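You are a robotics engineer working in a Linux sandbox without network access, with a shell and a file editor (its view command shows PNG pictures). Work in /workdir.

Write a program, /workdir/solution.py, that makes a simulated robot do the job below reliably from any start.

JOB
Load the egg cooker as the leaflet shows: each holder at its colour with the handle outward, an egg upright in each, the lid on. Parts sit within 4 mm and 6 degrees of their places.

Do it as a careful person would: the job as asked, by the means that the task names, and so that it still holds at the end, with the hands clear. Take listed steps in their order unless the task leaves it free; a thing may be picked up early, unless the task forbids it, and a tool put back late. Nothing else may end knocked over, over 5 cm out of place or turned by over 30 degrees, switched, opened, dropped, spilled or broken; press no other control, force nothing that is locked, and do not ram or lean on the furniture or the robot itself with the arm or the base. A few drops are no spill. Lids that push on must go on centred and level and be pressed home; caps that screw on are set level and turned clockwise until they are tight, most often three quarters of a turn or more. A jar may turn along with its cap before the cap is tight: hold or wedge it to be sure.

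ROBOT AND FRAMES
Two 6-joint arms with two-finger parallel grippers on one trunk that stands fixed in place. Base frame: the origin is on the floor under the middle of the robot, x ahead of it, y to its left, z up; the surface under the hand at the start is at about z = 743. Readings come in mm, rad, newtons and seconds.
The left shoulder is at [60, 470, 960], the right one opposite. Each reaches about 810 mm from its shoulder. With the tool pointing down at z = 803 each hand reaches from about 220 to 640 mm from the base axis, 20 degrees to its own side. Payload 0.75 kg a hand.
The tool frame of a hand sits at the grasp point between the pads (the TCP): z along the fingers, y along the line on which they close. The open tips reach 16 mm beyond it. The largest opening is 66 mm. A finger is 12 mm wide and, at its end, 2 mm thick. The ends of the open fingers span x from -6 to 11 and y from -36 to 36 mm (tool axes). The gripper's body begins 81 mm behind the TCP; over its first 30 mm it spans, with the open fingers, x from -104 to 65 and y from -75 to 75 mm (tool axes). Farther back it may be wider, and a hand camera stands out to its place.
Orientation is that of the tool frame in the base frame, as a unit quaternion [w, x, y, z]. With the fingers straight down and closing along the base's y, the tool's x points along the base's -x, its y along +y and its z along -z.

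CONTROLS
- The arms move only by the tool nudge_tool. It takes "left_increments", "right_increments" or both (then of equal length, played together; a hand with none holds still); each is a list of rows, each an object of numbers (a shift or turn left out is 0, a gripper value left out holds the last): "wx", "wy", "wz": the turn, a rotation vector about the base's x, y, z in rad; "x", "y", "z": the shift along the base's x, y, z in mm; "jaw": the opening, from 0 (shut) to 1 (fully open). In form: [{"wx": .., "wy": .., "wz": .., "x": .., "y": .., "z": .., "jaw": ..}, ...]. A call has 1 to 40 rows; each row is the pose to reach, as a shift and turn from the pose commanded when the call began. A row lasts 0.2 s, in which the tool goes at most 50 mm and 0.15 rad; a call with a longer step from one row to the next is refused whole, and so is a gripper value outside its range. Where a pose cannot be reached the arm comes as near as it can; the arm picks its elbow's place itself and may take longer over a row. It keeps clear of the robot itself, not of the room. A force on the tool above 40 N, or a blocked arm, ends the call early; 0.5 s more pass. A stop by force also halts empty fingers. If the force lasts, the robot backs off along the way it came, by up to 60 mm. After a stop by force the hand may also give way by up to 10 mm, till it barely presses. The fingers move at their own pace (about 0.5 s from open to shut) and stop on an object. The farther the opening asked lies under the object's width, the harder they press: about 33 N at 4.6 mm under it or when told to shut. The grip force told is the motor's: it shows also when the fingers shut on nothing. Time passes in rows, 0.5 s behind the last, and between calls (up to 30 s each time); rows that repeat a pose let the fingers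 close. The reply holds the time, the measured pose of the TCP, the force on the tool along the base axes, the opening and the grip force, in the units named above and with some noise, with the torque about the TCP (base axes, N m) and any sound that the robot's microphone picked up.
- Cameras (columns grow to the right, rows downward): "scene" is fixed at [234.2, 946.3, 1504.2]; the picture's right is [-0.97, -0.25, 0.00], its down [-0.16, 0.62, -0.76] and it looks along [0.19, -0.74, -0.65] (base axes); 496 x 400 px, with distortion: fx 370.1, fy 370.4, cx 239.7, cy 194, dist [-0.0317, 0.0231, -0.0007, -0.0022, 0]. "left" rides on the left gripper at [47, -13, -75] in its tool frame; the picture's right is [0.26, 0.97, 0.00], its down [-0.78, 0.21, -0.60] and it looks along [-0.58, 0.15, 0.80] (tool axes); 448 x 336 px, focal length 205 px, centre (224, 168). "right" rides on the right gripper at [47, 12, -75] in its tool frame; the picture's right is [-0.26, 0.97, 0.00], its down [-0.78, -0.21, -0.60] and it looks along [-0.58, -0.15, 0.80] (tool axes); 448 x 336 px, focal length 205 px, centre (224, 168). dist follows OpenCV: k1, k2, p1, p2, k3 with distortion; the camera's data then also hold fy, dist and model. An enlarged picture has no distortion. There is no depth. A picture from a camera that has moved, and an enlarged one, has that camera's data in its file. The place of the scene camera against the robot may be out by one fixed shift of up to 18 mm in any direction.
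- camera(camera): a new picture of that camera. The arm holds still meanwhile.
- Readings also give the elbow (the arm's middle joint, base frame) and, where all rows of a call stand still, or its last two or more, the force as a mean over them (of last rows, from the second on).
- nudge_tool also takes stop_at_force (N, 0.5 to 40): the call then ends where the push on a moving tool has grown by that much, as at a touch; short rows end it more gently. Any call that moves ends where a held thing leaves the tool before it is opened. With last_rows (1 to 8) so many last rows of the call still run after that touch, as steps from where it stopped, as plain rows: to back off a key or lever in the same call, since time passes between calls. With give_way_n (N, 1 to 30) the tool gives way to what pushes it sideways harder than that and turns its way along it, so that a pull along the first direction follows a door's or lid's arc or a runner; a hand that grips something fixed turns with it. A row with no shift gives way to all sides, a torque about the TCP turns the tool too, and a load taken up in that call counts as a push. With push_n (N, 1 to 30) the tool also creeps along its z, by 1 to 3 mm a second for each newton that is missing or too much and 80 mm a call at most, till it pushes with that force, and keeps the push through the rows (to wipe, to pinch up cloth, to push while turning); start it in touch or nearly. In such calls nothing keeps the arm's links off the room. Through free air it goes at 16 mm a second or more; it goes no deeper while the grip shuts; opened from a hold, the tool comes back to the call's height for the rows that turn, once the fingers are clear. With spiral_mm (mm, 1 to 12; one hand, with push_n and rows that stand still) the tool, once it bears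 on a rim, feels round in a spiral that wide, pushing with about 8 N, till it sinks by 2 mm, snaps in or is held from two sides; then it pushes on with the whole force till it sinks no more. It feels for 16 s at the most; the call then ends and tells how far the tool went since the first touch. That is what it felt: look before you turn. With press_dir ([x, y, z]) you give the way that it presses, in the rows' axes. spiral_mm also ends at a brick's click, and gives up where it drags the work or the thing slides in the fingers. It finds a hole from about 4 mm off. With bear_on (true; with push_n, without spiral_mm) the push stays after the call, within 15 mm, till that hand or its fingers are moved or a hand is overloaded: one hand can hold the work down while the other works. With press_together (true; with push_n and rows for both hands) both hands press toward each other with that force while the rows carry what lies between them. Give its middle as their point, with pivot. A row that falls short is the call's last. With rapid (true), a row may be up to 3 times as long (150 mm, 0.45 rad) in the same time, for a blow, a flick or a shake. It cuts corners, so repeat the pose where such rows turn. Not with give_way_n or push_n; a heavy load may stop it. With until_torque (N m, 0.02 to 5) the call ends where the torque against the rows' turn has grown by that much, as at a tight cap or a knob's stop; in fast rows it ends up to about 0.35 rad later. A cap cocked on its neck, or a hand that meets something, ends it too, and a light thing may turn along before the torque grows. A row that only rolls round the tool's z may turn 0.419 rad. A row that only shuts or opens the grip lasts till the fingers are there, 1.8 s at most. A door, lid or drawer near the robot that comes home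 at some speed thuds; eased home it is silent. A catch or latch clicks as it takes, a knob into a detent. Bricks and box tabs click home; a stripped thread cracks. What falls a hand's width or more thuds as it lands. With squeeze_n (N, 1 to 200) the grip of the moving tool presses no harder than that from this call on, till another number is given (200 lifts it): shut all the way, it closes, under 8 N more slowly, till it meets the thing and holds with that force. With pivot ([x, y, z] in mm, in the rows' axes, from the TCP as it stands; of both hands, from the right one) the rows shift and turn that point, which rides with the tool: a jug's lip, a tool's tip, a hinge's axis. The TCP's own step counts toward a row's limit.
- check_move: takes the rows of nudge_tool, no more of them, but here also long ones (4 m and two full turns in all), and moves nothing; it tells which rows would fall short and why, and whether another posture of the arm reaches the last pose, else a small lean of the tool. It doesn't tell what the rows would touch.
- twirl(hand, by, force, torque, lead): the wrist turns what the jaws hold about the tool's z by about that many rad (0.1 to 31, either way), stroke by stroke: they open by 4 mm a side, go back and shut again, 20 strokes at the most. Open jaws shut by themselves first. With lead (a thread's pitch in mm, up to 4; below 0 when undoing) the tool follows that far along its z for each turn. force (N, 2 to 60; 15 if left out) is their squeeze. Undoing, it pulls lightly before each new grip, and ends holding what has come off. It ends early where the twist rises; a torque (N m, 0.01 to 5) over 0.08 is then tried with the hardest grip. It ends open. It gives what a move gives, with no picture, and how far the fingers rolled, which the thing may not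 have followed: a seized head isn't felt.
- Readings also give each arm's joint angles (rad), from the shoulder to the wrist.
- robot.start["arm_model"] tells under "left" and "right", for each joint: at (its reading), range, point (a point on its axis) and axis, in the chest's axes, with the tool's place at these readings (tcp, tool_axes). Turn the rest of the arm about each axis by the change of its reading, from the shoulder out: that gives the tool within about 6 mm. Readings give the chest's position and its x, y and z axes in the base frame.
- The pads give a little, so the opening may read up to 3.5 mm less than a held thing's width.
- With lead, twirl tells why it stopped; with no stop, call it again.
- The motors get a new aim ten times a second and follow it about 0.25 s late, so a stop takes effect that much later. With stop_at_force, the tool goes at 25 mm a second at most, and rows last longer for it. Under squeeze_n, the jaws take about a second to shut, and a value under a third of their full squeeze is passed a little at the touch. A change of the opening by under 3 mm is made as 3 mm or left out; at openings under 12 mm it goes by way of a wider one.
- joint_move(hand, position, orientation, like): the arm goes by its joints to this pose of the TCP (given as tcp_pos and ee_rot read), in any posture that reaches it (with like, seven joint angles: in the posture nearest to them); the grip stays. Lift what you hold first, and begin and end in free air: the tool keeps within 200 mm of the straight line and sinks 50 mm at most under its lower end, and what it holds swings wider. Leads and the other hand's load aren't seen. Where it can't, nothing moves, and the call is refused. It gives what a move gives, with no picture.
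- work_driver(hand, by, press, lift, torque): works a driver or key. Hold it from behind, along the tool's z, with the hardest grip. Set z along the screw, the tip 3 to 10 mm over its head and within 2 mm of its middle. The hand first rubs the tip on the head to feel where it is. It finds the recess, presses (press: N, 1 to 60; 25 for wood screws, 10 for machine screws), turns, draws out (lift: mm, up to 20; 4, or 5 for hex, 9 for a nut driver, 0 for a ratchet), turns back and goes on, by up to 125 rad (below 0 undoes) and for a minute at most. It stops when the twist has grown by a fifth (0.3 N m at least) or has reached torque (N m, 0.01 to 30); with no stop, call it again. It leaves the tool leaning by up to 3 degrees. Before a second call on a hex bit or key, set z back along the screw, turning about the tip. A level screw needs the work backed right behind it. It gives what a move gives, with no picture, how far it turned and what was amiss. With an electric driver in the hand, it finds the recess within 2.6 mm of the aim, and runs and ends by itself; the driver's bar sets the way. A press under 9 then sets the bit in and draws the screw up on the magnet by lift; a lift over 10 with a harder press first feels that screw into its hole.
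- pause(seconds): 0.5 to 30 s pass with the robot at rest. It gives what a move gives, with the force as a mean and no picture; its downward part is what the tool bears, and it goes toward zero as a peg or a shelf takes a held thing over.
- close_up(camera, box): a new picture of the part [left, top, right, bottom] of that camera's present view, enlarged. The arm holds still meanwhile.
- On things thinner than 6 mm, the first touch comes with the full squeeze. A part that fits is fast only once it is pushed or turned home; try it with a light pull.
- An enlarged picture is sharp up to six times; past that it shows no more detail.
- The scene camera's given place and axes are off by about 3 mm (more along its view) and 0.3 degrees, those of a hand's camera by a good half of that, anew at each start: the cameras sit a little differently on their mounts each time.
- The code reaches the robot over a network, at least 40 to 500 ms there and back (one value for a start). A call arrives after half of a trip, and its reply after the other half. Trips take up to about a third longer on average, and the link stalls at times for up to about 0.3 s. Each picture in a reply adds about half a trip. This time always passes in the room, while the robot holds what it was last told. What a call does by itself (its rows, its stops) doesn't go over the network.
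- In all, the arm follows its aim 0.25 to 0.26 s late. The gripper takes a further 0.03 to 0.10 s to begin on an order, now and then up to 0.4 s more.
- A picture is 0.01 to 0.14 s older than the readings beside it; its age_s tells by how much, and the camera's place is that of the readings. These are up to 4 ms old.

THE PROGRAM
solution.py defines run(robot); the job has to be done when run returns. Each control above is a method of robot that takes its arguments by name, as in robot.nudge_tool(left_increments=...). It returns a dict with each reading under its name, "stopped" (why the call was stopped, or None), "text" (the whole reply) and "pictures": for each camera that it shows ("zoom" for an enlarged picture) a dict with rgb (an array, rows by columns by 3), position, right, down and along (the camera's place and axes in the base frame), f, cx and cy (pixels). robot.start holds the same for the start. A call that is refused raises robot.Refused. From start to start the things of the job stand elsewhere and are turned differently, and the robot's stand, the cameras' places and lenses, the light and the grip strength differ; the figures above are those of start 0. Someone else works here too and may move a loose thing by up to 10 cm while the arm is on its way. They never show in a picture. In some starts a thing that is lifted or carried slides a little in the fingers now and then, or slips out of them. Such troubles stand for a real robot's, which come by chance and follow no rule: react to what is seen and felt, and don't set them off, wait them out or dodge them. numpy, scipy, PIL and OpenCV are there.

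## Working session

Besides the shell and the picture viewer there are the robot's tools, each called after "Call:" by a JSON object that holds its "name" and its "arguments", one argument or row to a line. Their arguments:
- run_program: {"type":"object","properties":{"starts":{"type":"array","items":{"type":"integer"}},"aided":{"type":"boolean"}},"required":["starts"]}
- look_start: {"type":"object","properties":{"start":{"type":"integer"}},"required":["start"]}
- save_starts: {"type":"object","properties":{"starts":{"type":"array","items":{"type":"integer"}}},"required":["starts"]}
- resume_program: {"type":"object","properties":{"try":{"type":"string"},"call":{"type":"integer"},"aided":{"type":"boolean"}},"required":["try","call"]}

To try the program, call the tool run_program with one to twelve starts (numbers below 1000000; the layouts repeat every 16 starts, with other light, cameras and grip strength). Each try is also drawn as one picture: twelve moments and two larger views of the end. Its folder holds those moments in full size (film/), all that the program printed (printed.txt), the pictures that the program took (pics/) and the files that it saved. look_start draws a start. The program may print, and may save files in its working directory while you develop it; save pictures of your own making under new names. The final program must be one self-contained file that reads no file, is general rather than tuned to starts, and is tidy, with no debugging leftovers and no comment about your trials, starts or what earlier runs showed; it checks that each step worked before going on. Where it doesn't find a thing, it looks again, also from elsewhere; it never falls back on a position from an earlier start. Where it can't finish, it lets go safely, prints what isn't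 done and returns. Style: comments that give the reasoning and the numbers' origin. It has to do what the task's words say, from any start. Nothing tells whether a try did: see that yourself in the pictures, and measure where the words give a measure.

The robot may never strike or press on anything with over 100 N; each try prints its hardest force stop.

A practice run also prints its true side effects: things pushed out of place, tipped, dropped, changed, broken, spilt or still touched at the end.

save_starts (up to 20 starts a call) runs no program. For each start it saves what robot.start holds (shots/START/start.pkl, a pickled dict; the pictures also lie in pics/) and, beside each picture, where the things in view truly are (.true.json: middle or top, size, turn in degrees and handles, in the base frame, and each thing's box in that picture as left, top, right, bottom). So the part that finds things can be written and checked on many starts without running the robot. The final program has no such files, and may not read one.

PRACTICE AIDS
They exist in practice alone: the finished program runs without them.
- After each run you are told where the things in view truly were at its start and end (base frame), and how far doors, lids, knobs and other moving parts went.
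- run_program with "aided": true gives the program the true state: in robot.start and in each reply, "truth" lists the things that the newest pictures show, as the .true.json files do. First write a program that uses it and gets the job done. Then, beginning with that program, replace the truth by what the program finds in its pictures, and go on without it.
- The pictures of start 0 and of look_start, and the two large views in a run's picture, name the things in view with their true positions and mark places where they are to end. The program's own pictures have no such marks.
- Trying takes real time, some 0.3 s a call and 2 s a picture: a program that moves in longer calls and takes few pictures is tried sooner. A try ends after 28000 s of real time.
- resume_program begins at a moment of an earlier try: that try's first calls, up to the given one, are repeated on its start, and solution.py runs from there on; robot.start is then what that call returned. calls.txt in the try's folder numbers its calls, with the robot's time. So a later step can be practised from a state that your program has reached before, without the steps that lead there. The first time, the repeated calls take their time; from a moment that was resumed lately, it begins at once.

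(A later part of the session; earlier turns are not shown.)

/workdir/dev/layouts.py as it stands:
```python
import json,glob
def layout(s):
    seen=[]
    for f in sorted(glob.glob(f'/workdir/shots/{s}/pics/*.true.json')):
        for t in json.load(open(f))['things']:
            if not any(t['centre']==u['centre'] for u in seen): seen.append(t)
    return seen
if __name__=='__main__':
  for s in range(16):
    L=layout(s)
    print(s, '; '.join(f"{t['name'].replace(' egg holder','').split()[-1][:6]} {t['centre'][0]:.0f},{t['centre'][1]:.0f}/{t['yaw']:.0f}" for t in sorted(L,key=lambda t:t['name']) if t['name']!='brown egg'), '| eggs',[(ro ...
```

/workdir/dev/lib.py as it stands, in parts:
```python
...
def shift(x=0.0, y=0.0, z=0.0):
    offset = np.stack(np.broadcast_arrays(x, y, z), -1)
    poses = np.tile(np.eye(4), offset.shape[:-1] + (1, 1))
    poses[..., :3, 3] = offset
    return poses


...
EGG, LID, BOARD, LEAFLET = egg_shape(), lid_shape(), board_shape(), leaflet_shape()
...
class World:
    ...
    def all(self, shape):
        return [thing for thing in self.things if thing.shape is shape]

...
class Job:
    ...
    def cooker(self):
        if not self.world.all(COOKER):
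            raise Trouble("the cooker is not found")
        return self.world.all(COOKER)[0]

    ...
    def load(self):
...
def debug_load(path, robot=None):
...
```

Call:
{"name": "run_program", "arguments": {
  "starts": [23,500007,15,18,40000,40001,40004,40006,40009,40010],
  "aided": true
}}

```text
start 23: the program ran to its end; ended at 1874 s after 1167 calls; force stops 0; side effects: none; picture: runs/036_start23/film.png
truly, at the start (base frame, mm): element guard middle [380.0, 459.0, 761.0], turned 128.0 degrees; holder grid middle [762.0, 470.0, 770.0], turned -91.0 degrees; red egg holder middle [611.0, -135.0, 801.0], turned 68.0 degrees; brown egg middle [522.0, -215.0, 778.0], turned -93.0 degrees; yellow egg holder middle [412.0, 2.0, 801.0], turned 20.0 degrees; brown egg middle [474.0, -382.0, 772.0], turned 171.0 degrees; green egg holder middle [519.0, 28.0, 801.0], turned 85.0 degrees; brown egg middle [588.0, -219.0, 778.0], turned -93.0 degrees; blue egg holder middle [353.0, -81.0, 801.0], turned 173.0 degrees; brown egg middle [544.0, -371.0, 772.0], turned -124.0 degrees; white egg holder middle [702.0, 55.0, 801.0], turned -74.0 degrees; brown egg middle [654.0, -223.0, 778.0], turned -93.0 degrees; black egg holder middle [500.0, -67.0, 801.0], turned -117.0 degrees; brown egg middle [732.0, -212.0, 772.0], turned 15.0 degrees; cooker lid middle [525.0, 720.0, 760.0], turned 51.0 degrees; egg board middle [586.0, -252.0, 754.0], turned -93.0 degrees
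truly, at the end (base frame, mm): element guard middle [547.0, 207.0, 791.0], turned 87.0 degrees; holder grid middle [546.0, 206.0, 812.0], turned -93.0 degrees; red egg holder middle [506.0, 280.0, 843.0], turned 87.0 degrees; brown egg middle [590.0, 273.0, 820.0], turned 10.0 degrees; yellow egg holder middle [504.0, 208.0, 843.0], turned 87.0 degrees; brown egg middle [581.0, 134.0, 820.0], turned -172.0 degrees; green egg holder middle [500.0, 139.0, 843.0], turned 87.0 degrees; brown egg middle [505.0, 139.0, 820.0], turned -148.0 degrees; blue egg holder middle [594.0, 272.0, 843.0], turned -94.0 degrees; brown egg middle [585.0, 203.0, 820.0], turned -78.0 degrees; white egg holder middle [590.0, 203.0, 843.0], turned -94.0 degrees; brown egg middle [509.0, 208.0, 820.0], turned -151.0 degrees; black egg holder middle [586.0, 134.0, 843.0], turned -94.0 degrees; brown egg middle [511.0, 280.0, 820.0], turned -85.0 degrees; cooker lid middle [547.0, 207.0, 864.0], turned 87.0 degrees
The egg cooker is loaded.
END offset [-4.2  0.5 -0.9] guard:1.1/0 grid:0.3/0 holder:0.3/0,0.6/0,1.5/0,1.8/0,1.9/0,1.4/0 egg:0.0/1,0.9/0,1.0/1,1.9/3,1.8/2,1.7/1 lid:1.1/0

start 500007: the program ran to its end; ended at 2780 s after 1604 calls; force stops 0; side effects: none; picture: runs/036_start500007/film.png
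truly, at the start (base frame, mm): element guard middle [433.0, 506.0, 767.0], turned 128.0 degrees; holder grid middle [815.0, 517.0, 776.0], turned -91.0 degrees; red egg holder middle [664.0, -88.0, 807.0], turned 68.0 degrees; brown egg middle [575.0, -168.0, 784.0], turned -93.0 degrees; yellow egg holder middle [465.0, 49.0, 807.0], turned 20.0 degrees; brown egg middle [527.0, -335.0, 778.0], turned 171.0 degrees; green egg holder middle [572.0, 75.0, 807.0], turned 85.0 degrees; brown egg middle [640.0, -172.0, 784.0], turned -93.0 degrees; blue egg holder middle [406.0, -34.0, 807.0], turned 173.0 degrees; brown egg middle [597.0, -324.0, 778.0], turned -124.0 degrees; white egg holder middle [754.0, 103.0, 807.0], turned -74.0 degrees; brown egg middle [706.0, -175.0, 784.0], turned -93.0 degrees; black egg holder middle [553.0, -20.0, 807.0], turned -117.0 degrees; brown egg middle [785.0, -164.0, 778.0], turned 15.0 degrees; cooker lid middle [577.0, 767.0, 766.0], turned 51.0 degrees
truly, at the end (base frame, mm): holder grid middle [598.0, 254.0, 818.0], turned -94.0 degrees; red egg holder middle [559.0, 325.0, 849.0], turned 86.0 degrees; brown egg middle [642.0, 320.0, 826.0], turned 26.0 degrees; yellow egg holder middle [555.0, 257.0, 849.0], turned 87.0 degrees; brown egg middle [632.0, 183.0, 826.0], turned -169.0 degrees; green egg holder middle [551.0, 187.0, 849.0], turned 87.0 degrees; brown egg middle [556.0, 187.0, 826.0], turned -56.0 degrees; blue egg holder middle [646.0, 320.0, 849.0], turned -93.0 degrees; brown egg middle [636.0, 251.0, 826.0], turned -46.0 degrees; white egg holder middle [641.0, 251.0, 849.0], turned -94.0 degrees; brown egg middle [559.0, 257.0, 826.0], turned -136.0 degrees; black egg holder middle [636.0, 182.0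, 849.0], turned -94.0 degrees; brown egg middle [785.0, -164.0, 778.0], turned 15.0 degrees; cooker lid middle [577.0, 767.0, 766.0], turned 51.0 degrees
Trouble: no hand can bring the egg to its place
Trouble: no hand can bring the egg to its place
Trouble: no hand can bring the egg to its place
Trouble: no hand can bring the egg to its place
Trouble: no hand can bring the egg to its place
Trouble: no hand can bring the egg to its place
Trouble: no hand can bring the egg to its place
Trouble: no hand can bring the egg to its place
Giving up: nothing more may go in while a part is out of its place
Not in place: the egg for the red mark, the lid
END offset [-4.9  2.8  0.1] guard: grid:0.2/0 holder:1.8/0,1.1/0,1.4/0,1.1/0,1.0/0,1.8/0 egg:1.3/2,1.2/2,2.0/1,1.2/1,0.6/1 lid:

start 15: the program ran to its end; ended at 3506 s after 2045 calls; force stops 0; side effects: none; picture: runs/036_start15/film.png
truly, at the start (base frame, mm): element guard middle [325.0, 354.0, 761.0], turned -129.0 degrees; holder grid middle [659.0, 376.0, 770.0], turned -88.0 degrees; red egg holder middle [609.0, -266.0, 801.0], turned 116.0 degrees; brown egg middle [468.0, -382.0, 778.0], turned -91.0 degrees; yellow egg holder middle [305.0, -33.0, 801.0], turned 113.0 degrees; brown egg middle [466.0, -448.0, 778.0], turned -91.0 degrees; green egg holder middle [637.0, -149.0, 801.0], turned 106.0 degrees; brown egg middle [534.0, -384.0, 778.0], turned -91.0 degrees; blue egg holder middle [348.0, -166.0, 801.0], turned -147.0 degrees; brown egg middle [532.0, -450.0, 778.0], turned -91.0 degrees; white egg holder middle [675.0, -41.0, 801.0], turned 60.0 degrees; brown egg middle [600.0, -385.0, 778.0], turned -91.0 degrees; black egg holder middle [488.0, -146.0, 801.0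], turned 84.0 degrees; brown egg middle [711.0, -322.0, 772.0], turned -101.0 degrees; cooker lid middle [536.0, 576.0, 760.0], turned -11.0 degrees; egg board middle [533.0, -417.0, 754.0], turned -91.0 degrees
truly, at the end (base frame, mm): holder grid middle [527.0, 87.0, 812.0], turned -91.0 degrees; red egg holder middle [483.0, 158.0, 843.0], turned 89.0 degrees; brown egg middle [566.0, 88.0, 820.0], turned -53.0 degrees; yellow egg holder middle [483.0, 89.0, 843.0], turned 89.0 degrees; brown egg middle [565.0, 15.0, 820.0], turned -63.0 degrees; green egg holder middle [482.0, 19.0, 843.0], turned 89.0 degrees; brown egg middle [488.0, 158.0, 820.0], turned 93.0 degrees; blue egg holder middle [572.0, 156.0, 843.0], turned -91.0 degrees; brown egg middle [488.0, 89.0, 823.0], turned -21.0 degrees; white egg holder middle [571.0, 87.0, 843.0], turned -91.0 degrees; brown egg middle [567.0, 156.0, 820.0], turned 23.0 degrees; black egg holder middle [570.0, 15.0, 843.0], turned -91.0 degrees; brown egg middle [487.0, 19.0, 820.0], turned 37.0 degrees; cooker lid middle [536.0, 576.0, 760.0], turned -11.0 degrees
Trouble: the black holder does not fit its place as it is held
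Trouble: the left arm did not finish its move: stopped in row 17 (left hand): the held thing left the tool; the commanded pose is now the measured one
Trouble: the egg is no longer where it was
Trouble: the egg is no longer where it was
Trouble: the egg for the yellow mark is not found
Trouble: no hand can bring the egg to its place
Trouble: no hand can bring the egg to its place
Trouble: no hand can bring the egg to its place
Trouble: no hand can bring the egg to its place
Trouble: no hand can bring the egg to its place
Trouble: no hand can bring the egg to its place
Giving up: nothing more may go in while a part is out of its place
Not in place: the egg for the yellow mark, the lid
END offset [-4.1  1.4 -0.9] guard: grid:0.6/0 holder:2.1/0,0.2/0,1.2/0,1.1/0,1.1/0,0.5/0 egg:2.2/1,0.8/1,1.3/2,1.1/2,0.5/2 lid:

start 18: the program ran to its end; ended at 4360 s after 2415 calls; force stops 0; side effects: none; picture: runs/036_start18/film.png
truly, at the start (base frame, mm): element guard middle [362.0, 441.0, 763.0], turned 1.0 degrees; holder grid middle [782.0, 425.0, 772.0], turned -94.0 degrees; red egg holder middle [611.0, -190.0, 803.0], turned 75.0 degrees; brown egg middle [520.0, -278.0, 781.0], turned -94.0 degrees; yellow egg holder middle [397.0, 9.0, 803.0], turned 114.0 degrees; brown egg middle [515.0, -343.0, 781.0], turned -94.0 degrees; green egg holder middle [621.0, -105.0, 803.0], turned 97.0 degrees; brown egg middle [586.0, -282.0, 781.0], turned -94.0 degrees; blue egg holder middle [426.0, -223.0, 803.0], turned -109.0 degrees; brown egg middle [581.0, -348.0, 781.0], turned -94.0 degrees; white egg holder middle [494.0, -35.0, 803.0], turned -95.0 degrees; brown egg middle [773.0, -265.0, 775.0], turned -6.0 degrees; black egg holder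 middle [474.0, -136.0, 803.0], turned -48.0 degrees; brown egg middle [778.0, -331.0, 775.0], turned 101.0 degrees; cooker lid middle [741.0, 623.0, 762.0], turned 7.0 degrees
truly, at the end (base frame, mm): element guard middle [554.0, 144.0, 793.0], turned 88.0 degrees; holder grid middle [551.0, 142.0, 814.0], turned 88.0 degrees; red egg holder middle [509.0, 214.0, 845.0], turned 86.0 degrees; brown egg middle [591.0, 141.0, 822.0], turned -48.0 degrees; yellow egg holder middle [508.0, 142.0, 845.0], turned 89.0 degrees; brown egg middle [588.0, 72.0, 822.0], turned -78.0 degrees; green egg holder middle [505.0, 74.0, 845.0], turned 88.0 degrees; brown egg middle [510.0, 74.0, 822.0], turned -80.0 degrees; blue egg holder middle [595.0, 212.0, 845.0], turned -92.0 degrees; brown egg middle [513.0, 142.0, 822.0], turned 5.0 degrees; white egg holder middle [595.0, 141.0, 845.0], turned -92.0 degrees; brown egg middle [590.0, 213.0, 822.0], turned 178.0 degrees; black egg holder middle [592.0, 72.0, 845.0], turned -91.0 degrees; brown egg middle [558.0, 146.0, 861.0], turned -62.0 degrees; cooker lid middle [741.0, 623.0, 762.0], turned 7.0 degrees
Trouble: the holder grid is no longer where it was
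Trouble: the yellow holder does not fit its place as it is held
Trouble: the white holder does not fit its place as it is held
Trouble: the left arm did not finish its move: stopped in row 20 (left hand): the held thing left the tool; the commanded pose is now the measured one
Trouble: the egg is no longer where it was
Trouble: the egg is no longer where it was
Trouble: no hand can bring the egg to its place
Trouble: the left arm did not finish its move: stopped in row 2 (left hand): the held thing left the tool; the commanded pose is now the measured one
Trouble: the right arm cannot reach that pose
Trouble: the fingers shut to 0.0 mm instead of on the egg
Trouble: no hand can bring the egg to its place
Trouble: no hand can bring the egg to its place
Trouble: no hand can bring the egg to its place
Trouble: no hand can bring the egg to its place
Trouble: no hand can bring the egg to its place
Giving up: nothing more may go in while a part is out of its place
Not in place: the egg for the red mark, the lid
END offset [-1.7 -0.8 -0.7] guard:2.8/0 grid:0.8/0 holder:1.4/0,0.6/0,3.4/0,0.2/0,2.2/0,1.2/0 egg:0.9/1,0.4/11,3.8/2,0.1/1,2.0/4 lid:

start 40000: the program ran to its end; ended at 2462 s after 1269 calls; force stops 0; side effects: none; picture: runs/036_start40000/film.png
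truly, at the start (base frame, mm): element guard middle [368.0, 327.0, 762.0], turned 39.0 degrees; holder grid middle [661.0, 406.0, 771.0], turned 69.0 degrees; red egg holder middle [738.0, -118.0, 802.0], turned 75.0 degrees; brown egg middle [600.0, -350.0, 780.0], turned -63.0 degrees; yellow egg holder middle [435.0, 96.0, 802.0], turned -119.0 degrees; brown egg middle [630.0, -409.0, 780.0], turned -63.0 degrees; green egg holder middle [649.0, -157.0, 802.0], turned 117.0 degrees; brown egg middle [659.0, -320.0, 780.0], turned -63.0 degrees; blue egg holder middle [561.0, -206.0, 802.0], turned -83.0 degrees; brown egg middle [689.0, -378.0, 780.0], turned -63.0 degrees; white egg holder middle [687.0, 3.0, 802.0], turned -50.0 degrees; brown egg middle [872.0, -215.0, 774.0], turned -164.0 degrees; black egg holder middle [461.0, -148.0, 802.0], turned 152.0 degrees; brown egg middle [797.0, -198.0, 774.0], turned -104.0 degrees; cooker lid middle [764.0, 647.0, 761.0], turned -176.0 degrees
truly, at the end (base frame, mm): element guard middle [582.0, 147.0, 792.0], turned -87.0 degrees; holder grid middle [581.0, 146.0, 814.0], turned -87.0 degrees; red egg holder middle [738.0, -118.0, 802.0], turned 75.0 degrees; brown egg middle [600.0, -350.0, 780.0], turned -63.0 degrees; yellow egg holder middle [538.0, 144.0, 844.0], turned 93.0 degrees; brown egg middle [630.0, -409.0, 780.0], turned -63.0 degrees; green egg holder middle [541.0, 74.0, 844.0], turned 93.0 degrees; brown egg middle [659.0, -320.0, 780.0], turned -63.0 degrees; blue egg holder middle [621.0, 217.0, 844.0], turned -87.0 degrees; brown egg middle [689.0, -378.0, 780.0], turned -63.0 degrees; white egg holder middle [624.0, 149.0, 844.0], turned -87.0 degrees; brown egg middle [872.0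, -215.0, 774.0], turned -164.0 degrees; black egg holder middle [628.0, 78.0, 844.0], turned -87.0 degrees; brown egg middle [797.0, -198.0, 774.0], turned -104.0 degrees; cooker lid middle [764.0, 647.0, 761.0], turned -176.0 degrees
Trouble: the element guard does not go down into its place
Trouble: no hand can get at the red holder
Trouble: no hand can get at the red holder
Trouble: no hand can get at the red holder
Trouble: no hand can get at the red holder
Trouble: no hand can get at the red holder
Trouble: no hand can get at the red holder
Trouble: no hand can get at the red holder
Trouble: no hand can get at the red holder
Giving up: nothing more may go in while a part is out of its place
Not in place: the holder for the red mark, the egg for the black mark, the egg for the white mark, the egg for the blue mark, the egg for the green mark, the egg for the yellow mark, the egg for the red mark, the lid
END offset [-2.2  0.3  0.2] guard:1.2/0 grid:1.1/0 holder:1.1/0,1.0/0,1.6/0,0.1/0,0.9/0 egg: lid:

start 40001: the program ran to its end; ended at 2111 s after 1144 calls; force stops 0; side effects: none; picture: runs/036_start40001/film.png
truly, at the start (base frame, mm): element guard middle [301.0, 368.0, 751.0], turned 134.0 degrees; holder grid middle [568.0, 422.0, 760.0], turned 104.0 degrees; red egg holder middle [676.0, -178.0, 791.0], turned 98.0 degrees; brown egg middle [593.0, -279.0, 768.0], turned -79.0 degrees; yellow egg holder middle [412.0, -63.0, 791.0], turned 84.0 degrees; brown egg middle [605.0, -344.0, 768.0], turned -79.0 degrees; green egg holder middle [527.0, -121.0, 791.0], turned 105.0 degrees; brown egg middle [657.0, -266.0, 768.0], turned -79.0 degrees; blue egg holder middle [461.0, -259.0, 791.0], turned -79.0 degrees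; brown egg middle [599.0, -434.0, 762.0], turned -138.0 degrees; white egg holder middle [600.0, -62.0, 791.0], turned -101.0 degrees; brown egg middle [722.0, -253.0, 768.0], turned -79.0 degrees; black egg holder middle [327.0, -150.0, 791.0], turned 52.0 degrees; brown egg middle [735.0, -318.0, 768.0], turned -79.0 degrees; cooker lid middle [314.0, 619.0, 750.0], turned -9.0 degrees
truly, at the end (base frame, mm): element guard middle [484.0, 123.0, 781.0], turned -76.0 degrees; holder grid middle [483.0, 123.0, 802.0], turned 103.0 degrees; red egg holder middle [425.0, 181.0, 833.0], turned 103.0 degrees; brown egg middle [506.0, 200.0, 810.0], turned 31.0 degrees; yellow egg holder middle [442.0, 113.0, 833.0], turned 103.0 degrees; brown egg middle [522.0, 132.0, 810.0], turned 2.0 degrees; green egg holder middle [458.0, 46.0, 833.0], turned 103.0 degrees; brown egg middle [462.0, 47.0, 810.0], turned -98.0 degrees; blue egg holder middle [510.0, 201.0, 833.0], turned -77.0 degrees; brown egg middle [536.0, 63.0, 810.0], turned -113.0 degrees; white egg holder middle [527.0, 133.0, 833.0], turned -77.0 degrees; brown egg middle [429.0, 182.0, 810.0], turned -176.0 degrees; black egg holder middle [541.0, 64.0, 833.0], turned -77.0 degrees; brown egg middle [446.0, 114.0, 810.0], turned -104.0 degrees; cooker lid middle [484.0, 124.0, 854.0], turned -77.0 degrees
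The egg cooker is loaded.
END offset [ 1.5  3.2 -0.5] guard:0.0/0 grid:1.0/0 holder:1.8/0,0.2/0,1.0/0,1.6/0,0.9/0,0.3/0 egg:1.9/0,0.2/1,0.1/2,1.0/1,0.2/1,1.2/0 lid:1.0/0

start 40004: the program ran to its end; ended at 2394 s after 1331 calls; force stops 0; side effects: none; picture: runs/036_start40004/film.png
truly, at the start (base frame, mm): element guard middle [458.0, 383.0, 755.0], turned 16.0 degrees; holder grid middle [691.0, 413.0, 764.0], turned -70.0 degrees; red egg holder middle [629.0, -208.0, 795.0], turned 98.0 degrees; brown egg middle [534.0, -316.0, 773.0], turned -82.0 degrees; yellow egg holder middle [391.0, -81.0, 795.0], turned 145.0 degrees; brown egg middle [643.0, -453.0, 767.0], turned 69.0 degrees; green egg holder middle [521.0, -107.0, 795.0], turned -54.0 degrees; brown egg middle [599.0, -306.0, 773.0], turned -82.0 degrees; blue egg holder middle [506.0, -233.0, 795.0], turned 119.0 degrees; brown egg middle [609.0, -372.0, 773.0], turned -82.0 degrees; white egg holder middle [626.0, -65.0, 795.0], turned -84.0 degrees; brown egg middle [665.0, -297.0, 773.0], turned -82.0 degrees; black egg holder middle [389.0, -190.0, 795.0], turned 78.0 degrees; brown egg middle [783.0, -377.0, 767.0], turned -17.0 degrees; cooker lid middle [454.0, 615.0, 754.0], turned 30.0 degrees; egg board middle [604.0, -339.0, 748.0], turned -82.0 degrees
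truly, at the end (base frame, mm): element guard middle [519.0, 106.0, 785.0], turned -79.0 degrees; holder grid middle [518.0, 105.0, 806.0], turned -79.0 degrees; red egg holder middle [463.0, 166.0, 837.0], turned 101.0 degrees; brown egg middle [570.0, 44.0, 815.0], turned -46.0 degrees; yellow egg holder middle [477.0, 97.0, 837.0], turned 102.0 degrees; brown egg middle [495.0, 29.0, 814.0], turned 44.0 degrees; green egg holder middle [490.0, 28.0, 837.0], turned 101.0 degrees; brown egg middle [543.0, 180.0, 814.0], turned 31.0 degrees; blue egg holder middle [547.0, 181.0, 837.0], turned -79.0 degrees; brown egg middle [557.0, 114.0, 814.0], turned -21.0 degrees; white egg holder middle [562.0, 115.0, 837.0], turned -79.0 degrees; brown egg middle [481.0, 98.0, 814.0], turned -159.0 degrees; black egg holder middle [575.0, 44.0, 837.0], turned -79.0 degrees; brown egg middle [467.0, 167.0, 814.0], turned -82.0 degrees; cooker lid middle [520.0, 105.0, 858.0], turned -79.0 degrees
The egg cooker is loaded.
END offset [ 0.   6.  -0.4] guard:0.7/0 grid:0.8/0 holder:0.9/0,1.4/0,2.2/0,1.3/0,1.4/0,0.7/0 egg:1.1/4,1.3/2,1.7/1,1.4/1,0.5/1,0.4/1 lid:1.2/0

start 40006: the program ran to its end; ended at 2034 s after 1144 calls; force stops 0; side effects: none; picture: runs/036_start40006/film.png
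truly, at the start (base frame, mm): element guard middle [458.0, 400.0, 759.0], turned -114.0 degrees; holder grid middle [747.0, 425.0, 768.0], turned -158.0 degrees; red egg holder middle [595.0, -194.0, 799.0], turned 101.0 degrees; brown egg middle [547.0, -299.0, 777.0], turned -84.0 degrees; yellow egg holder middle [364.0, 39.0, 799.0], turned -138.0 degrees; brown egg middle [470.0, -420.0, 771.0], turned 153.0 degrees; green egg holder middle [585.0, -119.0, 799.0], turned 94.0 degrees; brown egg middle [613.0, -291.0, 777.0], turned -84.0 degrees; blue egg holder middle [450.0, -252.0, 799.0], turned -92.0 degrees; brown egg middle [631.0, -436.0, 771.0], turned 13.0 degrees; white egg holder middle [617.0, -37.0, 799.0], turned 124.0 degrees; brown egg middle [678.0, -284.0, 777.0], turned -84.0 degrees; black egg holder middle [399.0, -98.0, 799.0], turned -96.0 degrees; brown egg middle [774.0, -363.0, 771.0], turned -60.0 degrees; cooker lid middle [408.0, 620.0, 758.0], turned 0.0 degrees
truly, at the end (base frame, mm): element guard middle [517.0, 129.0, 789.0], turned 96.0 degrees; holder grid middle [516.0, 130.0, 810.0], turned 95.0 degrees; red egg holder middle [467.0, 196.0, 841.0], turned 96.0 degrees; brown egg middle [554.0, 133.0, 818.0], turned -31.0 degrees; yellow egg holder middle [474.0, 126.0, 841.0], turned 95.0 degrees; brown egg middle [561.0, 65.0, 818.0], turned 176.0 degrees; green egg holder middle [479.0, 57.0, 841.0], turned 96.0 degrees; brown egg middle [484.0, 58.0, 818.0], turned -122.0 degrees; blue egg holder middle [552.0, 203.0, 841.0], turned -85.0 degrees; brown egg middle [547.0, 202.0, 818.0], turned 123.0 degrees; white egg holder middle [559.0, 134.0, 841.0], turned -84.0 degrees; brown egg middle [479.0, 126.0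, 818.0], turned 170.0 degrees; black egg holder middle [566.0, 65.0, 841.0], turned -85.0 degrees; brown egg middle [471.0, 196.0, 818.0], turned -136.0 degrees; cooker lid middle [518.0, 130.0, 862.0], turned -85.0 degrees
The egg cooker is loaded.
END offset [-0.1  1.8 -0.6] guard:1.4/0 grid:0.0/0 holder:0.7/0,0.8/0,1.4/0,0.9/0,1.8/0,1.7/0 egg:1.1/0,1.2/1,1.8/0,1.4/0,1.8/1,0.6/0 lid:2.0/0

start 40009: the program ran to its end; ended at 3649 s after 1619 calls; force stops 0; side effects: none; picture: runs/036_start40009/film.png
truly, at the start (base frame, mm): element guard middle [308.0, 450.0, 767.0], turned -97.0 degrees; holder grid middle [521.0, 484.0, 776.0], turned 110.0 degrees; red egg holder middle [670.0, 38.0, 807.0], turned -57.0 degrees; brown egg middle [520.0, -238.0, 784.0], turned -68.0 degrees; yellow egg holder middle [326.0, 115.0, 807.0], turned 30.0 degrees; brown egg middle [545.0, -299.0, 784.0], turned -68.0 degrees; green egg holder middle [530.0, -35.0, 807.0], turned 128.0 degrees; brown egg middle [581.0, -213.0, 784.0], turned -68.0 degrees; blue egg holder middle [538.0, -113.0, 807.0], turned -84.0 degrees; brown egg middle [606.0, -274.0, 784.0], turned -68.0 degrees; white egg holder middle [581.0, 59.0, 807.0], turned -77.0 degrees; brown egg middle [730.0, -152.0, 778.0], turned 106.0 degrees; black egg holder middle [315.0, -14.0, 807.0], turned -149.0 degrees; brown egg middle [667.0, -249.0, 784.0], turned -68.0 degrees; cooker lid middle [443.0, 723.0, 766.0], turned 99.0 degrees; egg board middle [594.0, -244.0, 760.0], turned -68.0 degrees
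truly, at the end (base frame, mm): element guard middle [481.0, 213.0, 797.0], turned -78.0 degrees; holder grid middle [479.0, 213.0, 818.0], turned 103.0 degrees; red egg holder middle [423.0, 273.0, 849.0], turned 103.0 degrees; brown egg middle [517.0, 222.0, 826.0], turned 17.0 degrees; yellow egg holder middle [438.0, 204.0, 849.0], turned 103.0 degrees; brown egg middle [531.0, 154.0, 826.0], turned -33.0 degrees; green egg holder middle [452.0, 137.0, 849.0], turned 103.0 degrees; brown egg middle [456.0, 138.0, 826.0], turned -129.0 degrees; blue egg holder middle [506.0, 292.0, 849.0], turned -77.0 degrees; brown egg middle [501.0, 291.0, 826.0], turned 49.0 degrees; white egg holder middle [522.0, 223.0, 849.0], turned -77.0 degrees; brown egg middle [427.0, 274.0, 826.0], turned 41.0 degrees; black egg holder middle [536.0, 155.0, 849.0], turned -77.0 degrees; brown egg middle [442.0, 205.0, 826.0], turned -109.0 degrees; cooker lid middle [481.0, 213.0, 870.0], turned -77.0 degrees
Trouble: the cooker is not found
Trouble: the red holder is not seen in the hand
Trouble: the left arm did not finish its move: stopped in row 18 (left hand): the held thing left the tool; the commanded pose is now the measured one
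The egg cooker is loaded.
END offset [ 0.8 -4.8  1. ] guard:2.1/0 grid:0.7/0 holder:1.4/0,0.3/0,0.7/0,1.4/0,1.8/0,2.4/0 egg:1.5/1,0.3/1,0.8/0,1.2/1,1.0/0,1.5/1 lid:2.0/0

start 40010: the program ran to its end; ended at 2700 s after 1388 calls; force stops 0; side effects: none; picture: runs/036_start40010/film.png
truly, at the start (base frame, mm): element guard middle [505.0, 334.0, 748.0], turned 4.0 degrees; holder grid middle [749.0, 289.0, 757.0], turned 77.0 degrees; red egg holder middle [581.0, -246.0, 788.0], turned 91.0 degrees; brown egg middle [383.0, -343.0, 759.0], turned 83.0 degrees; yellow egg holder middle [408.0, -34.0, 788.0], turned -146.0 degrees; brown egg middle [337.0, -400.0, 759.0], turned -87.0 degrees; green egg holder middle [626.0, -166.0, 788.0], turned 89.0 degrees; brown egg middle [590.0, -349.0, 765.0], turned -102.0 degrees; blue egg holder middle [310.0, -189.0, 788.0], turned -106.0 degrees; brown egg middle [577.0, -414.0, 765.0], turned -102.0 degrees; white egg holder middle [600.0, -76.0, 788.0], turned -89.0 degrees; brown egg middle [655.0, -363.0, 765.0], turned -102.0 degrees; black egg holder middle [420.0, -143.0, 788.0], turned -114.0 degrees; brown egg middle [641.0, -427.0, 765.0], turned -102.0 degrees; cooker lid middle [711.0, 528.0, 747.0], turned 138.0 degrees; egg board middle [583.0, -381.0, 741.0], turned -102.0 degrees
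truly, at the end (base frame, mm): element guard middle [551.0, 102.0, 778.0], turned -103.0 degrees; holder grid middle [551.0, 103.0, 799.0], turned 78.0 degrees; red egg holder middle [524.0, 180.0, 830.0], turned 78.0 degrees; brown egg middle [588.0, 95.0, 807.0], turned 126.0 degrees; yellow egg holder middle [509.0, 112.0, 830.0], turned 76.0 degrees; brown egg middle [573.0, 26.0, 807.0], turned -87.0 degrees; green egg holder middle [495.0, 44.0, 830.0], turned 78.0 degrees; brown egg middle [500.0, 43.0, 807.0], turned -88.0 degrees; blue egg holder middle [607.0, 162.0, 830.0], turned -102.0 degrees; brown egg middle [602.0, 163.0, 807.0], turned 23.0 degrees; white egg holder middle [592.0, 94.0, 830.0], turned -102.0 degrees; brown egg middle [529.0, 179.0, 807.0], turned 132.0 degrees; black egg holder middle [577.0, 25.0, 830.0], turned -103.0 degrees; brown egg middle [513.0, 111.0, 807.0], turned -149.0 degrees; cooker lid middle [552.0, 103.0, 851.0], turned 77.0 degrees
Trouble: the left arm cannot reach that pose
The egg cooker is loaded.
END offset [-0.9  1.2  0.2] guard:0.9/0 grid:0.1/0 holder:1.5/0,2.2/0,2.5/0,2.3/0,1.0/0,0.9/0 egg:0.6/0,1.3/1,2.6/0,2.5/0,0.5/0,1.0/2 lid:0.9/0
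```

Call:
{"name": "save_starts", "arguments": {
  "starts": [50000,50016,50032,50048,50064,50080,50096,50112,50007,50023,50039,50055,50002,50003,50005,50008,50011,50012,50013,50014]
}}

```text
shots/50000: start.pkl, pics/000_scene.true.json, pics/000_right.true.json, pics/000_left.true.json
shots/50016: start.pkl, pics/000_scene.true.json, pics/000_right.true.json, pics/000_left.true.json
shots/50032: start.pkl, pics/000_scene.true.json, pics/000_right.true.json, pics/000_left.true.json
shots/50048: start.pkl, pics/000_scene.true.json, pics/000_right.true.json, pics/000_left.true.json
shots/50064: start.pkl, pics/000_scene.true.json, pics/000_right.true.json, pics/000_left.true.json
shots/50080: start.pkl, pics/000_scene.true.json, pics/000_right.true.json, pics/000_left.true.json
shots/50096: start.pkl, pics/000_scene.true.json, pics/000_right.true.json, pics/000_left.true.json
shots/50112: start.pkl, pics/000_scene.true.json, pics/000_right.true.json, pics/000_left.true.json
shots/50007: start.pkl, pics/000_scene.true.json, pics/000_right.true.json, pics/000_left.true.json
shots/50023: start.pkl, pics/000_scene.true.json, pics/000_right.true.json, pics/000_left.true.json
shots/50039: start.pkl, pics/000_scene.true.json, pics/000_right.true.json, pics/000_left.true.json
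shots/50055: start.pkl, pics/000_scene.true.json, pics/000_right.true.json, pics/000_left.true.json
shots/50002: start.pkl, pics/000_scene.true.json, pics/000_right.true.json, pics/000_left.true.json
shots/50003: start.pkl, pics/000_scene.true.json, pics/000_right.true.json, pics/000_left.true.json
shots/50005: start.pkl, pics/000_scene.true.json, pics/000_right.true.json, pics/000_left.true.json
shots/50008: start.pkl, pics/000_scene.true.json, pics/000_right.true.json, pics/000_left.true.json
shots/50011: start.pkl, pics/000_scene.true.json, pics/000_right.true.json, pics/000_left.true.json
shots/50012: start.pkl, pics/000_scene.true.json, pics/000_right.true.json, pics/000_left.true.json
shots/50013: start.pkl, pics/000_scene.true.json, pics/000_right.true.json, pics/000_left.true.json
shots/50014: start.pkl, pics/000_scene.true.json, pics/000_right.true.json, pics/000_left.true.json
```

```bash
cd /workdir/dev; cat > stands.py <<'E'
from layouts import *
import numpy as np,os
S=sorted(map(int,os.listdir('/workdir/shots')),key=lambda s:(s%16,s))
last=None
for s in S:
    L=layout(s);d=lambda t:round(min(np.hypot(t['centre'][0]-60,t['centre'][1]-y) for y in (-470,470)))
    g=[t for t in L if t['name']=='holder grid'][0]
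    row=f"grid {g['centre'][:2]} eggs {sorted(d(t) for t in L if t['name']=='brown egg')[-2:]} holders {sorted(d(t) for t in L if 'egg holder' in t['name'])[-2:]} lid {[d(t) for t in L if 'lid' in t['name']]}"
    if last==g['centre'][:2]: print(' =',s,end='')
    else: print('\n',s%16,s,row,end='')
    last=g['centre'][:2]
E
python3 stands.py
```

```text
 0 0 grid [564.0, 351.0] eggs [676, 741] holders [653, 674] lid [619] = 16 = 50000 = 50016 = 50032
 0 50048 grid [661.0, 406.0] eggs [786, 851] holders [764, 782] lid [726]
 0 50064 grid [564.0, 351.0] eggs [676, 741] holders [653, 674] lid [619] = 50080 = 50096
 0 50112 grid [661.0, 406.0] eggs [786, 851] holders [764, 782] lid [726]
 1 1 grid [568.0, 422.0] eggs [692, 697] holders [677, 682] lid [294] = 17
 2 2 grid [782.0, 425.0] eggs [731, 742] holders [618, 670] lid [698] = 18
 2 34 grid [779.0, 325.0] eggs [716, 718] holders [577, 618] lid [679]
 2 50002 grid [830.0, 373.0] eggs [771, 776] holders [642, 685] lid [736]
 3 3 grid [552.0, 350.0] eggs [661, 666] holders [630, 680] lid [541] = 19
 3 50003 grid [538.0, 449.0] eggs [667, 671] holders [669, 722] lid [553]
 4 4 grid [691.0, 413.0] eggs [629, 729] holders [626, 696] lid [420] = 20
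 5 5 grid [784.0, 405.0] eggs [655, 658] holders [663, 713] lid [643] = 21
 5 37 grid [783.0, 355.0] eggs [642, 650] holders [636, 682] lid [629]
 5 50005 grid [784.0, 405.0] eggs [655, 658] holders [663, 713] lid [643]
 6 6 grid [747.0, 425.0] eggs [645, 722] holders [632, 706] lid [379] = 22 = 38
 7 7 grid [809.0, 417.0] eggs [670, 748] holders [675, 832] lid [548]
 7 23 grid [762.0, 470.0] eggs [643, 720] holders [645, 764] lid [528] = 39
 7 55 grid [809.0, 417.0] eggs [670, 748] holders [674, 832] lid [549]
 7 71 grid [762.0, 470.0] eggs [643, 720] holders [645, 764] lid [528] = 87
 7 103 grid [809.0, 417.0] eggs [670, 748] holders [674, 832] lid [549] = 50007
 7 50023 grid [762.0, 470.0] eggs [643, 720] holders [645, 764] lid [528] = 50039 = 50055
 7 500007 grid [815.0, 517.0] eggs [710, 787] holders [715, 785] lid [596]
 8 8 grid [718.0, 465.0] eggs [614, 638] holders [620, 694] lid [497] = 24 = 50008
 9 9 grid [521.0, 484.0] eggs [646, 742] holders [664, 747] lid [459] = 25
 10 10 grid [749.0, 289.0] eggs [583, 605] holders [642, 668] lid [654] = 26
 11 11 grid [729.0, 399.0] eggs [665, 675] holders [669, 706] lid [563]
 11 27 grid [675.0, 302.0] eggs [608, 608] holders [574, 606] lid [495]
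 11 50011 grid [729.0, 399.0] eggs [665, 675] holders [669, 706] lid [563]
 12 12 grid [745.0, 417.0] eggs [546, 715] holders [596, 664] lid [523] = 28 = 50012
 13 13 grid [769.0, 363.0] eggs [595, 615] holders [636, 660] lid [556] = 29 = 50013
 14 14 grid [762.0, 314.0] eggs [589, 597] holders [585, 622] lid [502] = 30 = 50014
 15 15 grid [659.0, 376.0] eggs [547, 668] holders [660, 750] lid [488] = 31 = 1007
```

Call:
{"name": "save_starts", "arguments": {
  "starts": [60001,60002,60003,60004,60005,60006,60008,60009,60010,60011,60012,60013,60014,60015,60018,60034,60050,60066,60019,60021]
}}

```text
shots/60001: start.pkl, pics/000_scene.true.json, pics/000_right.true.json, pics/000_left.true.json
shots/60002: start.pkl, pics/000_scene.true.json, pics/000_right.true.json, pics/000_left.true.json
shots/60003: start.pkl, pics/000_scene.true.json, pics/000_right.true.json, pics/000_left.true.json
shots/60004: start.pkl, pics/000_scene.true.json, pics/000_right.true.json, pics/000_left.true.json
shots/60005: start.pkl, pics/000_scene.true.json, pics/000_right.true.json, pics/000_left.true.json
shots/60006: start.pkl, pics/000_scene.true.json, pics/000_right.true.json, pics/000_left.true.json
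shots/60008: start.pkl, pics/000_scene.true.json, pics/000_right.true.json, pics/000_left.true.json
shots/60009: start.pkl, pics/000_scene.true.json, pics/000_right.true.json, pics/000_left.true.json
shots/60010: start.pkl, pics/000_scene.true.json, pics/000_right.true.json, pics/000_left.true.json
shots/60011: start.pkl, pics/000_scene.true.json, pics/000_right.true.json, pics/000_left.true.json
shots/60012: start.pkl, pics/000_scene.true.json, pics/000_right.true.json, pics/000_left.true.json
shots/60013: start.pkl, pics/000_scene.true.json, pics/000_right.true.json, pics/000_left.true.json
shots/60014: start.pkl, pics/000_scene.true.json, pics/000_right.true.json, pics/000_left.true.json
shots/60015: start.pkl, pics/000_scene.true.json, pics/000_right.true.json, pics/000_left.true.json
shots/60018: start.pkl, pics/000_scene.true.json, pics/000_right.true.json, pics/000_left.true.json
shots/60034: start.pkl, pics/000_scene.true.json, pics/000_right.true.json, pics/000_left.true.json
shots/60050: start.pkl, pics/000_scene.true.json, pics/000_right.true.json, pics/000_left.true.json
shots/60066: start.pkl, pics/000_scene.true.json, pics/000_right.true.json, pics/000_left.true.json
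shots/60019: start.pkl, pics/000_scene.true.json, pics/000_right.true.json, pics/000_left.true.json
shots/60021: start.pkl, pics/000_scene.true.json, pics/000_right.true.json, pics/000_left.true.json
```

Call:
{"name": "save_starts", "arguments": {
  "starts": [70001,70002,70003,70004,70005,70006,70008,70009,70010,70011,70012,70013,70014,70015,70018,70034,70025,70027,70031,70020]
}}

```text
shots/70001: start.pkl, pics/000_scene.true.json, pics/000_right.true.json, pics/000_left.true.json
shots/70002: start.pkl, pics/000_scene.true.json, pics/000_right.true.json, pics/000_left.true.json
shots/70003: start.pkl, pics/000_scene.true.json, pics/000_right.true.json, pics/000_left.true.json
shots/70004: start.pkl, pics/000_scene.true.json, pics/000_right.true.json, pics/000_left.true.json
shots/70005: start.pkl, pics/000_scene.true.json, pics/000_right.true.json, pics/000_left.true.json
shots/70006: start.pkl, pics/000_scene.true.json, pics/000_right.true.json, pics/000_left.true.json
shots/70008: start.pkl, pics/000_scene.true.json, pics/000_right.true.json, pics/000_left.true.json
shots/70009: start.pkl, pics/000_scene.true.json, pics/000_right.true.json, pics/000_left.true.json
shots/70010: start.pkl, pics/000_scene.true.json, pics/000_right.true.json, pics/000_left.true.json
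shots/70011: start.pkl, pics/000_scene.true.json, pics/000_right.true.json, pics/000_left.true.json
shots/70012: start.pkl, pics/000_scene.true.json, pics/000_right.true.json, pics/000_left.true.json
shots/70013: start.pkl, pics/000_scene.true.json, pics/000_right.true.json, pics/000_left.true.json
shots/70014: start.pkl, pics/000_scene.true.json, pics/000_right.true.json, pics/000_left.true.json
shots/70015: start.pkl, pics/000_scene.true.json, pics/000_right.true.json, pics/000_left.true.json
shots/70018: start.pkl, pics/000_scene.true.json, pics/000_right.true.json, pics/000_left.true.json
shots/70034: start.pkl, pics/000_scene.true.json, pics/000_right.true.json, pics/000_left.true.json
shots/70025: start.pkl, pics/000_scene.true.json, pics/000_right.true.json, pics/000_left.true.json
shots/70027: start.pkl, pics/000_scene.true.json, pics/000_right.true.json, pics/000_left.true.json
shots/70031: start.pkl, pics/000_scene.true.json, pics/000_right.true.json, pics/000_left.true.json
shots/70020: start.pkl, pics/000_scene.true.json, pics/000_right.true.json, pics/000_left.true.json
```

```bash
cd /workdir/dev; cat > stands.py <<'E'
from layouts import *
import numpy as np,os
G={}
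for s in sorted(map(int,os.listdir('/workdir/shots')),key=lambda s:(s%16,s)):
    L=layout(s);d=lambda t:round(min(np.hypot(t['centre'][0]-60,t['centre'][1]-y) for y in (-470,470)))
    g=[t for t in L if t['name']=='holder grid'][0]
    G.setdefault(tuple(g['centre'][:2]),[f"{s%16} g{d(g)} e{sorted(d(t) for t in L if t['name']=='brown egg')[-2:]} h{sorted(d(t) for t in L if 'egg holder' in t['name'])[-2:]} l{[d(t) for t in L if 'lid' in t['name']]}"]).append(s)
for v in G.values(): print(v[0],'n',len(v)-1,v[1:3])
E
python3 stands.py; python3 -c "
import pickle
m=pickle.load(open('/workdir/shots/0/start.pkl','rb'))['arm_model']['right']
print([ (j['range']) for j in (m['joints'] if 'joints' in m else m)])"
```

```text
0 g518 e[676, 741] h[653, 674] l[619] n 8 [0, 16]
0 g604 e[786, 851] h[764, 782] l[726] n 2 [50048, 50112]
1 g510 e[692, 697] h[677, 682] l[294] n 2 [1, 17]
1 g545 e[743, 752] h[742, 744] l[358] n 1 [60001]
1 g546 e[743, 752] h[742, 743] l[358] n 1 [70001]
2 g723 e[731, 742] h[618, 670] l[698] n 8 [2, 18]
2 g733 e[716, 718] h[577, 618] l[679] n 3 [34, 60050]
2 g776 e[771, 776] h[642, 685] l[736] n 1 [50002]
3 g506 e[661, 666] h[630, 680] l[541] n 2 [3, 19]
3 g478 e[667, 671] h[669, 722] l[553] n 3 [50003, 60019]
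3 g478 e[667, 671] h[669, 721] l[553] n 1 [60003]
4 g634 e[629, 729] h[626, 696] l[420] n 5 [4, 20]
5 g727 e[655, 658] h[663, 713] l[643] n 6 [5, 21]
5 g732 e[642, 650] h[636, 682] l[629] n 1 [37]
6 g688 e[645, 722] h[632, 706] l[379] n 5 [6, 22]
7 g751 e[670, 748] h[675, 832] l[548] n 4 [7, 55]
7 g702 e[643, 720] h[645, 764] l[528] n 7 [23, 39]
7 g756 e[710, 787] h[715, 785] l[596] n 1 [500007]
8 g658 e[614, 638] h[620, 694] l[497] n 5 [8, 24]
9 g461 e[646, 742] h[664, 747] l[459] n 4 [9, 25]
9 g490 e[641, 726] h[693, 753] l[434] n 1 [60009]
10 g712 e[583, 605] h[642, 668] l[654] n 3 [10, 26]
10 g712 e[583, 605] h[642, 668] l[654] n 1 [70010]
11 g673 e[665, 675] h[669, 706] l[563] n 3 [11, 50011]
11 g638 e[608, 608] h[574, 606] l[495] n 3 [27, 60011]
12 g687 e[546, 715] h[596, 664] l[523] n 4 [12, 28]
12 g687 e[546, 715] h[596, 664] l[523] n 1 [70012]
13 g717 e[595, 615] h[636, 660] l[556] n 4 [13, 29]
13 g716 e[595, 615] h[636, 660] l[556] n 1 [70013]
14 g719 e[589, 597] h[585, 622] l[502] n 5 [14, 30]
15 g606 e[547, 668] h[660, 750] l[488] n 5 [15, 31]
15 g665 e[590, 707] h[682, 764] l[529] n 1 [70031]Traceback (most recent call last):
  File "<string>", line 4, in <module>
    print([ (j['range']) for j in (m['joints'] if 'joints' in m else m)])
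             ~^^^^^^^^^
TypeError: string indices must be integers, not 'str'
```

```bash
cd /workdir/dev; export OMP_NUM_THREADS=1; cat corner.py | head -14; python3 - <<'E'
from lib import *
from layouts import layout
K=pickle.load(open('cookers.pkl','rb'))
j=debug_load('/workdir/runs/033_start29/job00.pkl');K[29]=dict(z=j.world.height,cooker=j.cooker.pose,**({'leaflet':j.world.all(LEAFLET)[0].pose} if j.world.all(LEAFLET) else {}))
g=lambda s:np.array([t for t in layout(s) if t['name']=='holder grid'][0]['centre'])
for s in map(int,os.listdir('/workdir/shots')):
    if 'cooker' in K.get(s,{}): continue
    b=[k for k in K if k%16==s%16 and 'cooker' in K[k]][0];d=shift(*(g(s)-g(b)))
    K[s]={k:(d@v if k!='z' else v) for k,v in K[b].items() if k in('z','cooker','leaflet')}
pickle.dump(K,open('cookers.pkl','wb'))
E
(python3 sim.py 60001 50003 60009 > /tmp/a.txt 2>&1) & python3 sim.py 70031 50002 50048; wait; cat /tmp/a.txt; grep -n "TROUBLE" ../runs/036_start{15,18,40000,40009,40010}/log.txt | cut -c13-110 | grep -v "no hand"
```

```text
from sim import *
def setup(s,upto):
    job=make(s)
    for st in STEPS:
        if st==upto: break
        th=job.part(*st);g=job.goal(*st);th.attach(g.parent,g.pose)
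    return job
def best(job,step,beyond,rise,gap,reserve,rolls=np.arange(-30,31,3),side=0,eggs=True):
    th=job.part(*step);place=job.goal(*step);pl=job.planner
    az,lean,roll=lattice(np.arange(0,360,5),np.arange(-45,46,3),rolls).T*DEG
    tools=place.pose@shift(z=EGG_WAIST+rise)@about('z',az)@about('x',roll)@about('y',np.pi+lean)@shift(side,0,beyond)@shift(*-TIP)
    out=[]
    others=[o for o in pl.others(th) if norm(o.middle-place.pose[:3,3])<200 and (eggs or o.shape is not EGG)]
    for arm in job.arms:
60001 L0>0 L0>0 R0L0>2w12 NOWAY R0L0>0w12 L1>0w12 L0>0w12 R2L0>0w12 R0L0>2 R0L0>1 R0L0>2 R1L0>2 R2L0>1 NOWAY L0>0
50003 L0>0 L0>0 L0>2w18 R1L0>0w12 R0L0>0w12 R1>0w12 L0>0w12 R1L0>0w12 R0L0>2 R0L0>1 R0L0>2 R0L0>2 R0L0>1 R0L0>2 L0>0
60009 L0>0 L0>0 R0L0>2w12 R2L0>0w12 R0L0>0w12 R0>0w18 L0>0w12 NOWAY R0L0>2 R0L0>1 R0L0>2 R0L0>2 R0L0>1 R1L0>3 L0>0
start15/log.txt:182:[642] TROUBLE the black holder does not fit its place as it is held
start15/log.txt:640:[1754] TROUBLE the left arm did not finish its move: stopped in row 17 (left h
start15/log.txt:667:[1862] TROUBLE the egg is no longer where it was
start15/log.txt:695:[1976] TROUBLE the egg is no longer where it was
start15/log.txt:899:[2538] TROUBLE the egg for the yellow mark is not found
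start18/log.txt:78:[255] TROUBLE the holder grid is no longer where it was
start18/log.txt:125:[451] TROUBLE the yellow holder does not fit its place as it is held
start18/log.txt:315:[984] TROUBLE the white holder does not fit its place as it is held
start18/log.txt:704:[2060] TROUBLE the left arm did not finish its move: stopped in row 20 (left h
start18/log.txt:771:[2342] TROUBLE the egg is no longer where it was
start18/log.txt:789:[2486] TROUBLE the egg is no longer where it was
start18/log.txt:910:[3005] TROUBLE the left arm did not finish its move: stopped in row 2 (left ha
start18/log.txt:936:[3171] TROUBLE the right arm cannot reach that pose
start18/log.txt:1058:[3586] TROUBLE the fingers shut to 0.0 mm instead of on the egg
start40000/log.txt:106:[395] TROUBLE the element guard does not go down into its place
start40009/log.txt:13:[21] TROUBLE the cooker is not found
start40009/log.txt:399:[1864] TROUBLE the red holder is not seen in the hand
start40009/log.txt:790:[3350] TROUBLE the left arm did not finish its move: stopped in row 18 (lef
start40010/log.txt:788:[2425] TROUBLE the left arm cannot reach that poseTraceback (most recent call last):
  File "/workdir/dev/sim.py", line 40, in <module>
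    job=make(s);print(s,*[bring(job,st) for st in STEPS],flush=True)
                          ~~~~~^^^^^^^^
  File "/workdir/dev/sim.py", line 30, in bring
    try: arm,g,target=job.planner.first_leg(thing,job.place_of(thing,goal),goal)
                                                  ~~~~~~~~~~~~^^^^^^^^^^^^
  File "/workdir/dev/lib.py", line 2076, in place_of
    if thing.parent is goal.parent:
       ^^^^^^^^^^^^
AttributeError: 'NoneType' object has no attribute 'parent'
```

```bash
cd /workdir/runs; sed -n 168,183p 036_start15/log.txt | cut -c1-170; echo; sed -n 108,125p 036_start18/log.txt | grep -v "fit#" | cut -c1-170;  sed -n 303,315p 036_start18/log.txt | cut -c1-170
```

```text
[595] plan black holder take [0.  0.4] leave [ 9.2 12. ] -> left 10.9 goal lean/roll [-54.   0.] w 18.0 tips [ 0.  32.2 96.6] 1
   fit#72 left black holder: q=0.80 hits=39 step=[ 0.4  0.2 -0.5] [-0. -0. -0.] s=1
   fit#73 left black holder: q=0.88 hits=52 step=[-0.   0.5 -0.6] [-0.  0.  0.] s=1
   fit#74 left black holder: q=0.95 hits=58 step=[-0.1  0.4 -0.7] [-0. -0.  0.] s=1
[622] bend 140 at grasp [-0.2  0.2 -0.7 -0.  -0.1 -0. ]
[624] closed 16.8 [ 0.2  0.6 -0.7 -0.1  0.   0.1] 
   fit#75 left black holder: q=0.97 hits=34 step=[-0.1  0.8  1. ] [ 0.3 -0.2 -0.4] s=1
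[628] in hand True 16.8 [ 0.1  1.6  0.5  0.3 -0.3 -0.5] 
[628] put costs 0.746443415732619
   fit#76 left black holder: q=1.00 hits=35 step=[ 0.   1.9 -3.6] [ 0.9 -0.1 -0.3] s=11
   fit#77 scene black holder: q=0.83 hits=93 step=[-2.4  6.3 -2. ] [ 3.6  0.4 -0.4] s=5
   fit#78 scene black holder: q=0.84 hits=94 step=[-3.1  6.  -1.5] [ 3.7  0.4 -0.2] s=4
[642] in hand True 16.8 [-0.6  8.9 -3.8  4.8 -0.  -1.2] est [572.8  20.9 931. ] tilt 4.3 truth [([570.0, 20.0, 929.0], 5, -90.0)]
[642] put costs inf
[642] TROUBLE the black holder does not fit its place as it is held
   fit#79 left black holder: q=1.00 hits=37 step=[ 0.   0.9 -1. ] [ 0.2 -0.   0. ] s=1

[420] in hand True 10.8 [-1.  -0.5 -0.8 -0.1  0.7 -0.6] est [794.4 490.9 821.7] tilt 84.9 truth [([793.0, 493.0, 822.0], 85, -138.0)]
[423] hover [ 9.6  9.5  1.2 -0.2  0.  -0.4]
[423] hook est [794.1 492.6 817.3] tilt 84.7 truth [([793.0, 494.0, 817.0], 85, -137.0)] est [852.9 383.2 771.7] tilt 0.1 truth [([852.0, 386.0, 772.0], 0, -94.0)]
[426] down 0 [ 0.3  1.1 -0.3 -0.4 -0.  -0.6] [-0.4, 0.7, 1.2]
[431] dragged 2.6658427177083013 est [675.2 500.7 806.4] tilt 85.1 truth [([674.0, 501.0, 807.0], 88, -140.0)] est [733.2 391.2 771.9] tilt 0.1 truth []
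[436] absent holder grid 0.78 322
[436] in hand True 11.0 [ 2.3  0.4 -1.3  0.5 -1.2 -0.8] est [674.4 499.5 922.9] tilt 86.8 truth [([674.0, 501.0, 924.0], 87, -140.0)]
[436] put costs 0.40768368972360974
[451] in hand True 10.8 [ 5.   0.1 -2.9  0.4 -2.5 -0.5] est [316.9  12.9 937.2] tilt 1.8 truth [([319.0, 13.0, 937.0], 2, 1.0)]
[451] put costs inf
[451] TROUBLE the yellow holder does not fit its place as it is held
   fit#140 right white holder: q=0.92 hits=85 step=[-0.2  0.3  0.7] [-0.  -0.1  0. ] s=2
   fit#141 right white holder: q=0.97 hits=77 step=[ 0.  -0.2 -0.4] [0. 0. 0.] s=0
[963] bend 70 at grasp [-0.2  0.5 -0.2 -0.2 -0.3  0.1]
[965] closed 11.0 [ 0.2  1.7 -0.2 -0.5 -0.1  0.1] 
   fit#142 right white holder: q=0.81 hits=34 step=[-1.2  1.6 -0.9] [0.9 0.2 0.1] s=1
[969] in hand True 11.0 [-1.1  0.9 -0.8  0.5  0.4  0.4] 
[969] put costs 0.1190322388017462
   fit#143 right white holder: q=0.84 hits=36 step=[-0.4  0.4 -0.5] [ 0.2  0.1 -0.1] s=1
   fit#144 scene white holder: q=0.74 hits=43 step=[ 1.5  0.5 -2.7] [-0.3  0.  -0.4] s=12
   fit#145 scene white holder: q=0.92 hits=55 step=[ 2.3  1.6 -1.5] [-1.4 -0.3  0.2] s=3
[984] in hand True 10.8 [-1.5  1.1 -1.4  0.6  0.5  0.3] est [279.7 112.3 975.5] tilt 1.2 truth [([281.0, 116.0, 972.0], 1, -150.0)]
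[984] put costs inf
[984] TROUBLE the white holder does not fit its place as it is held
```

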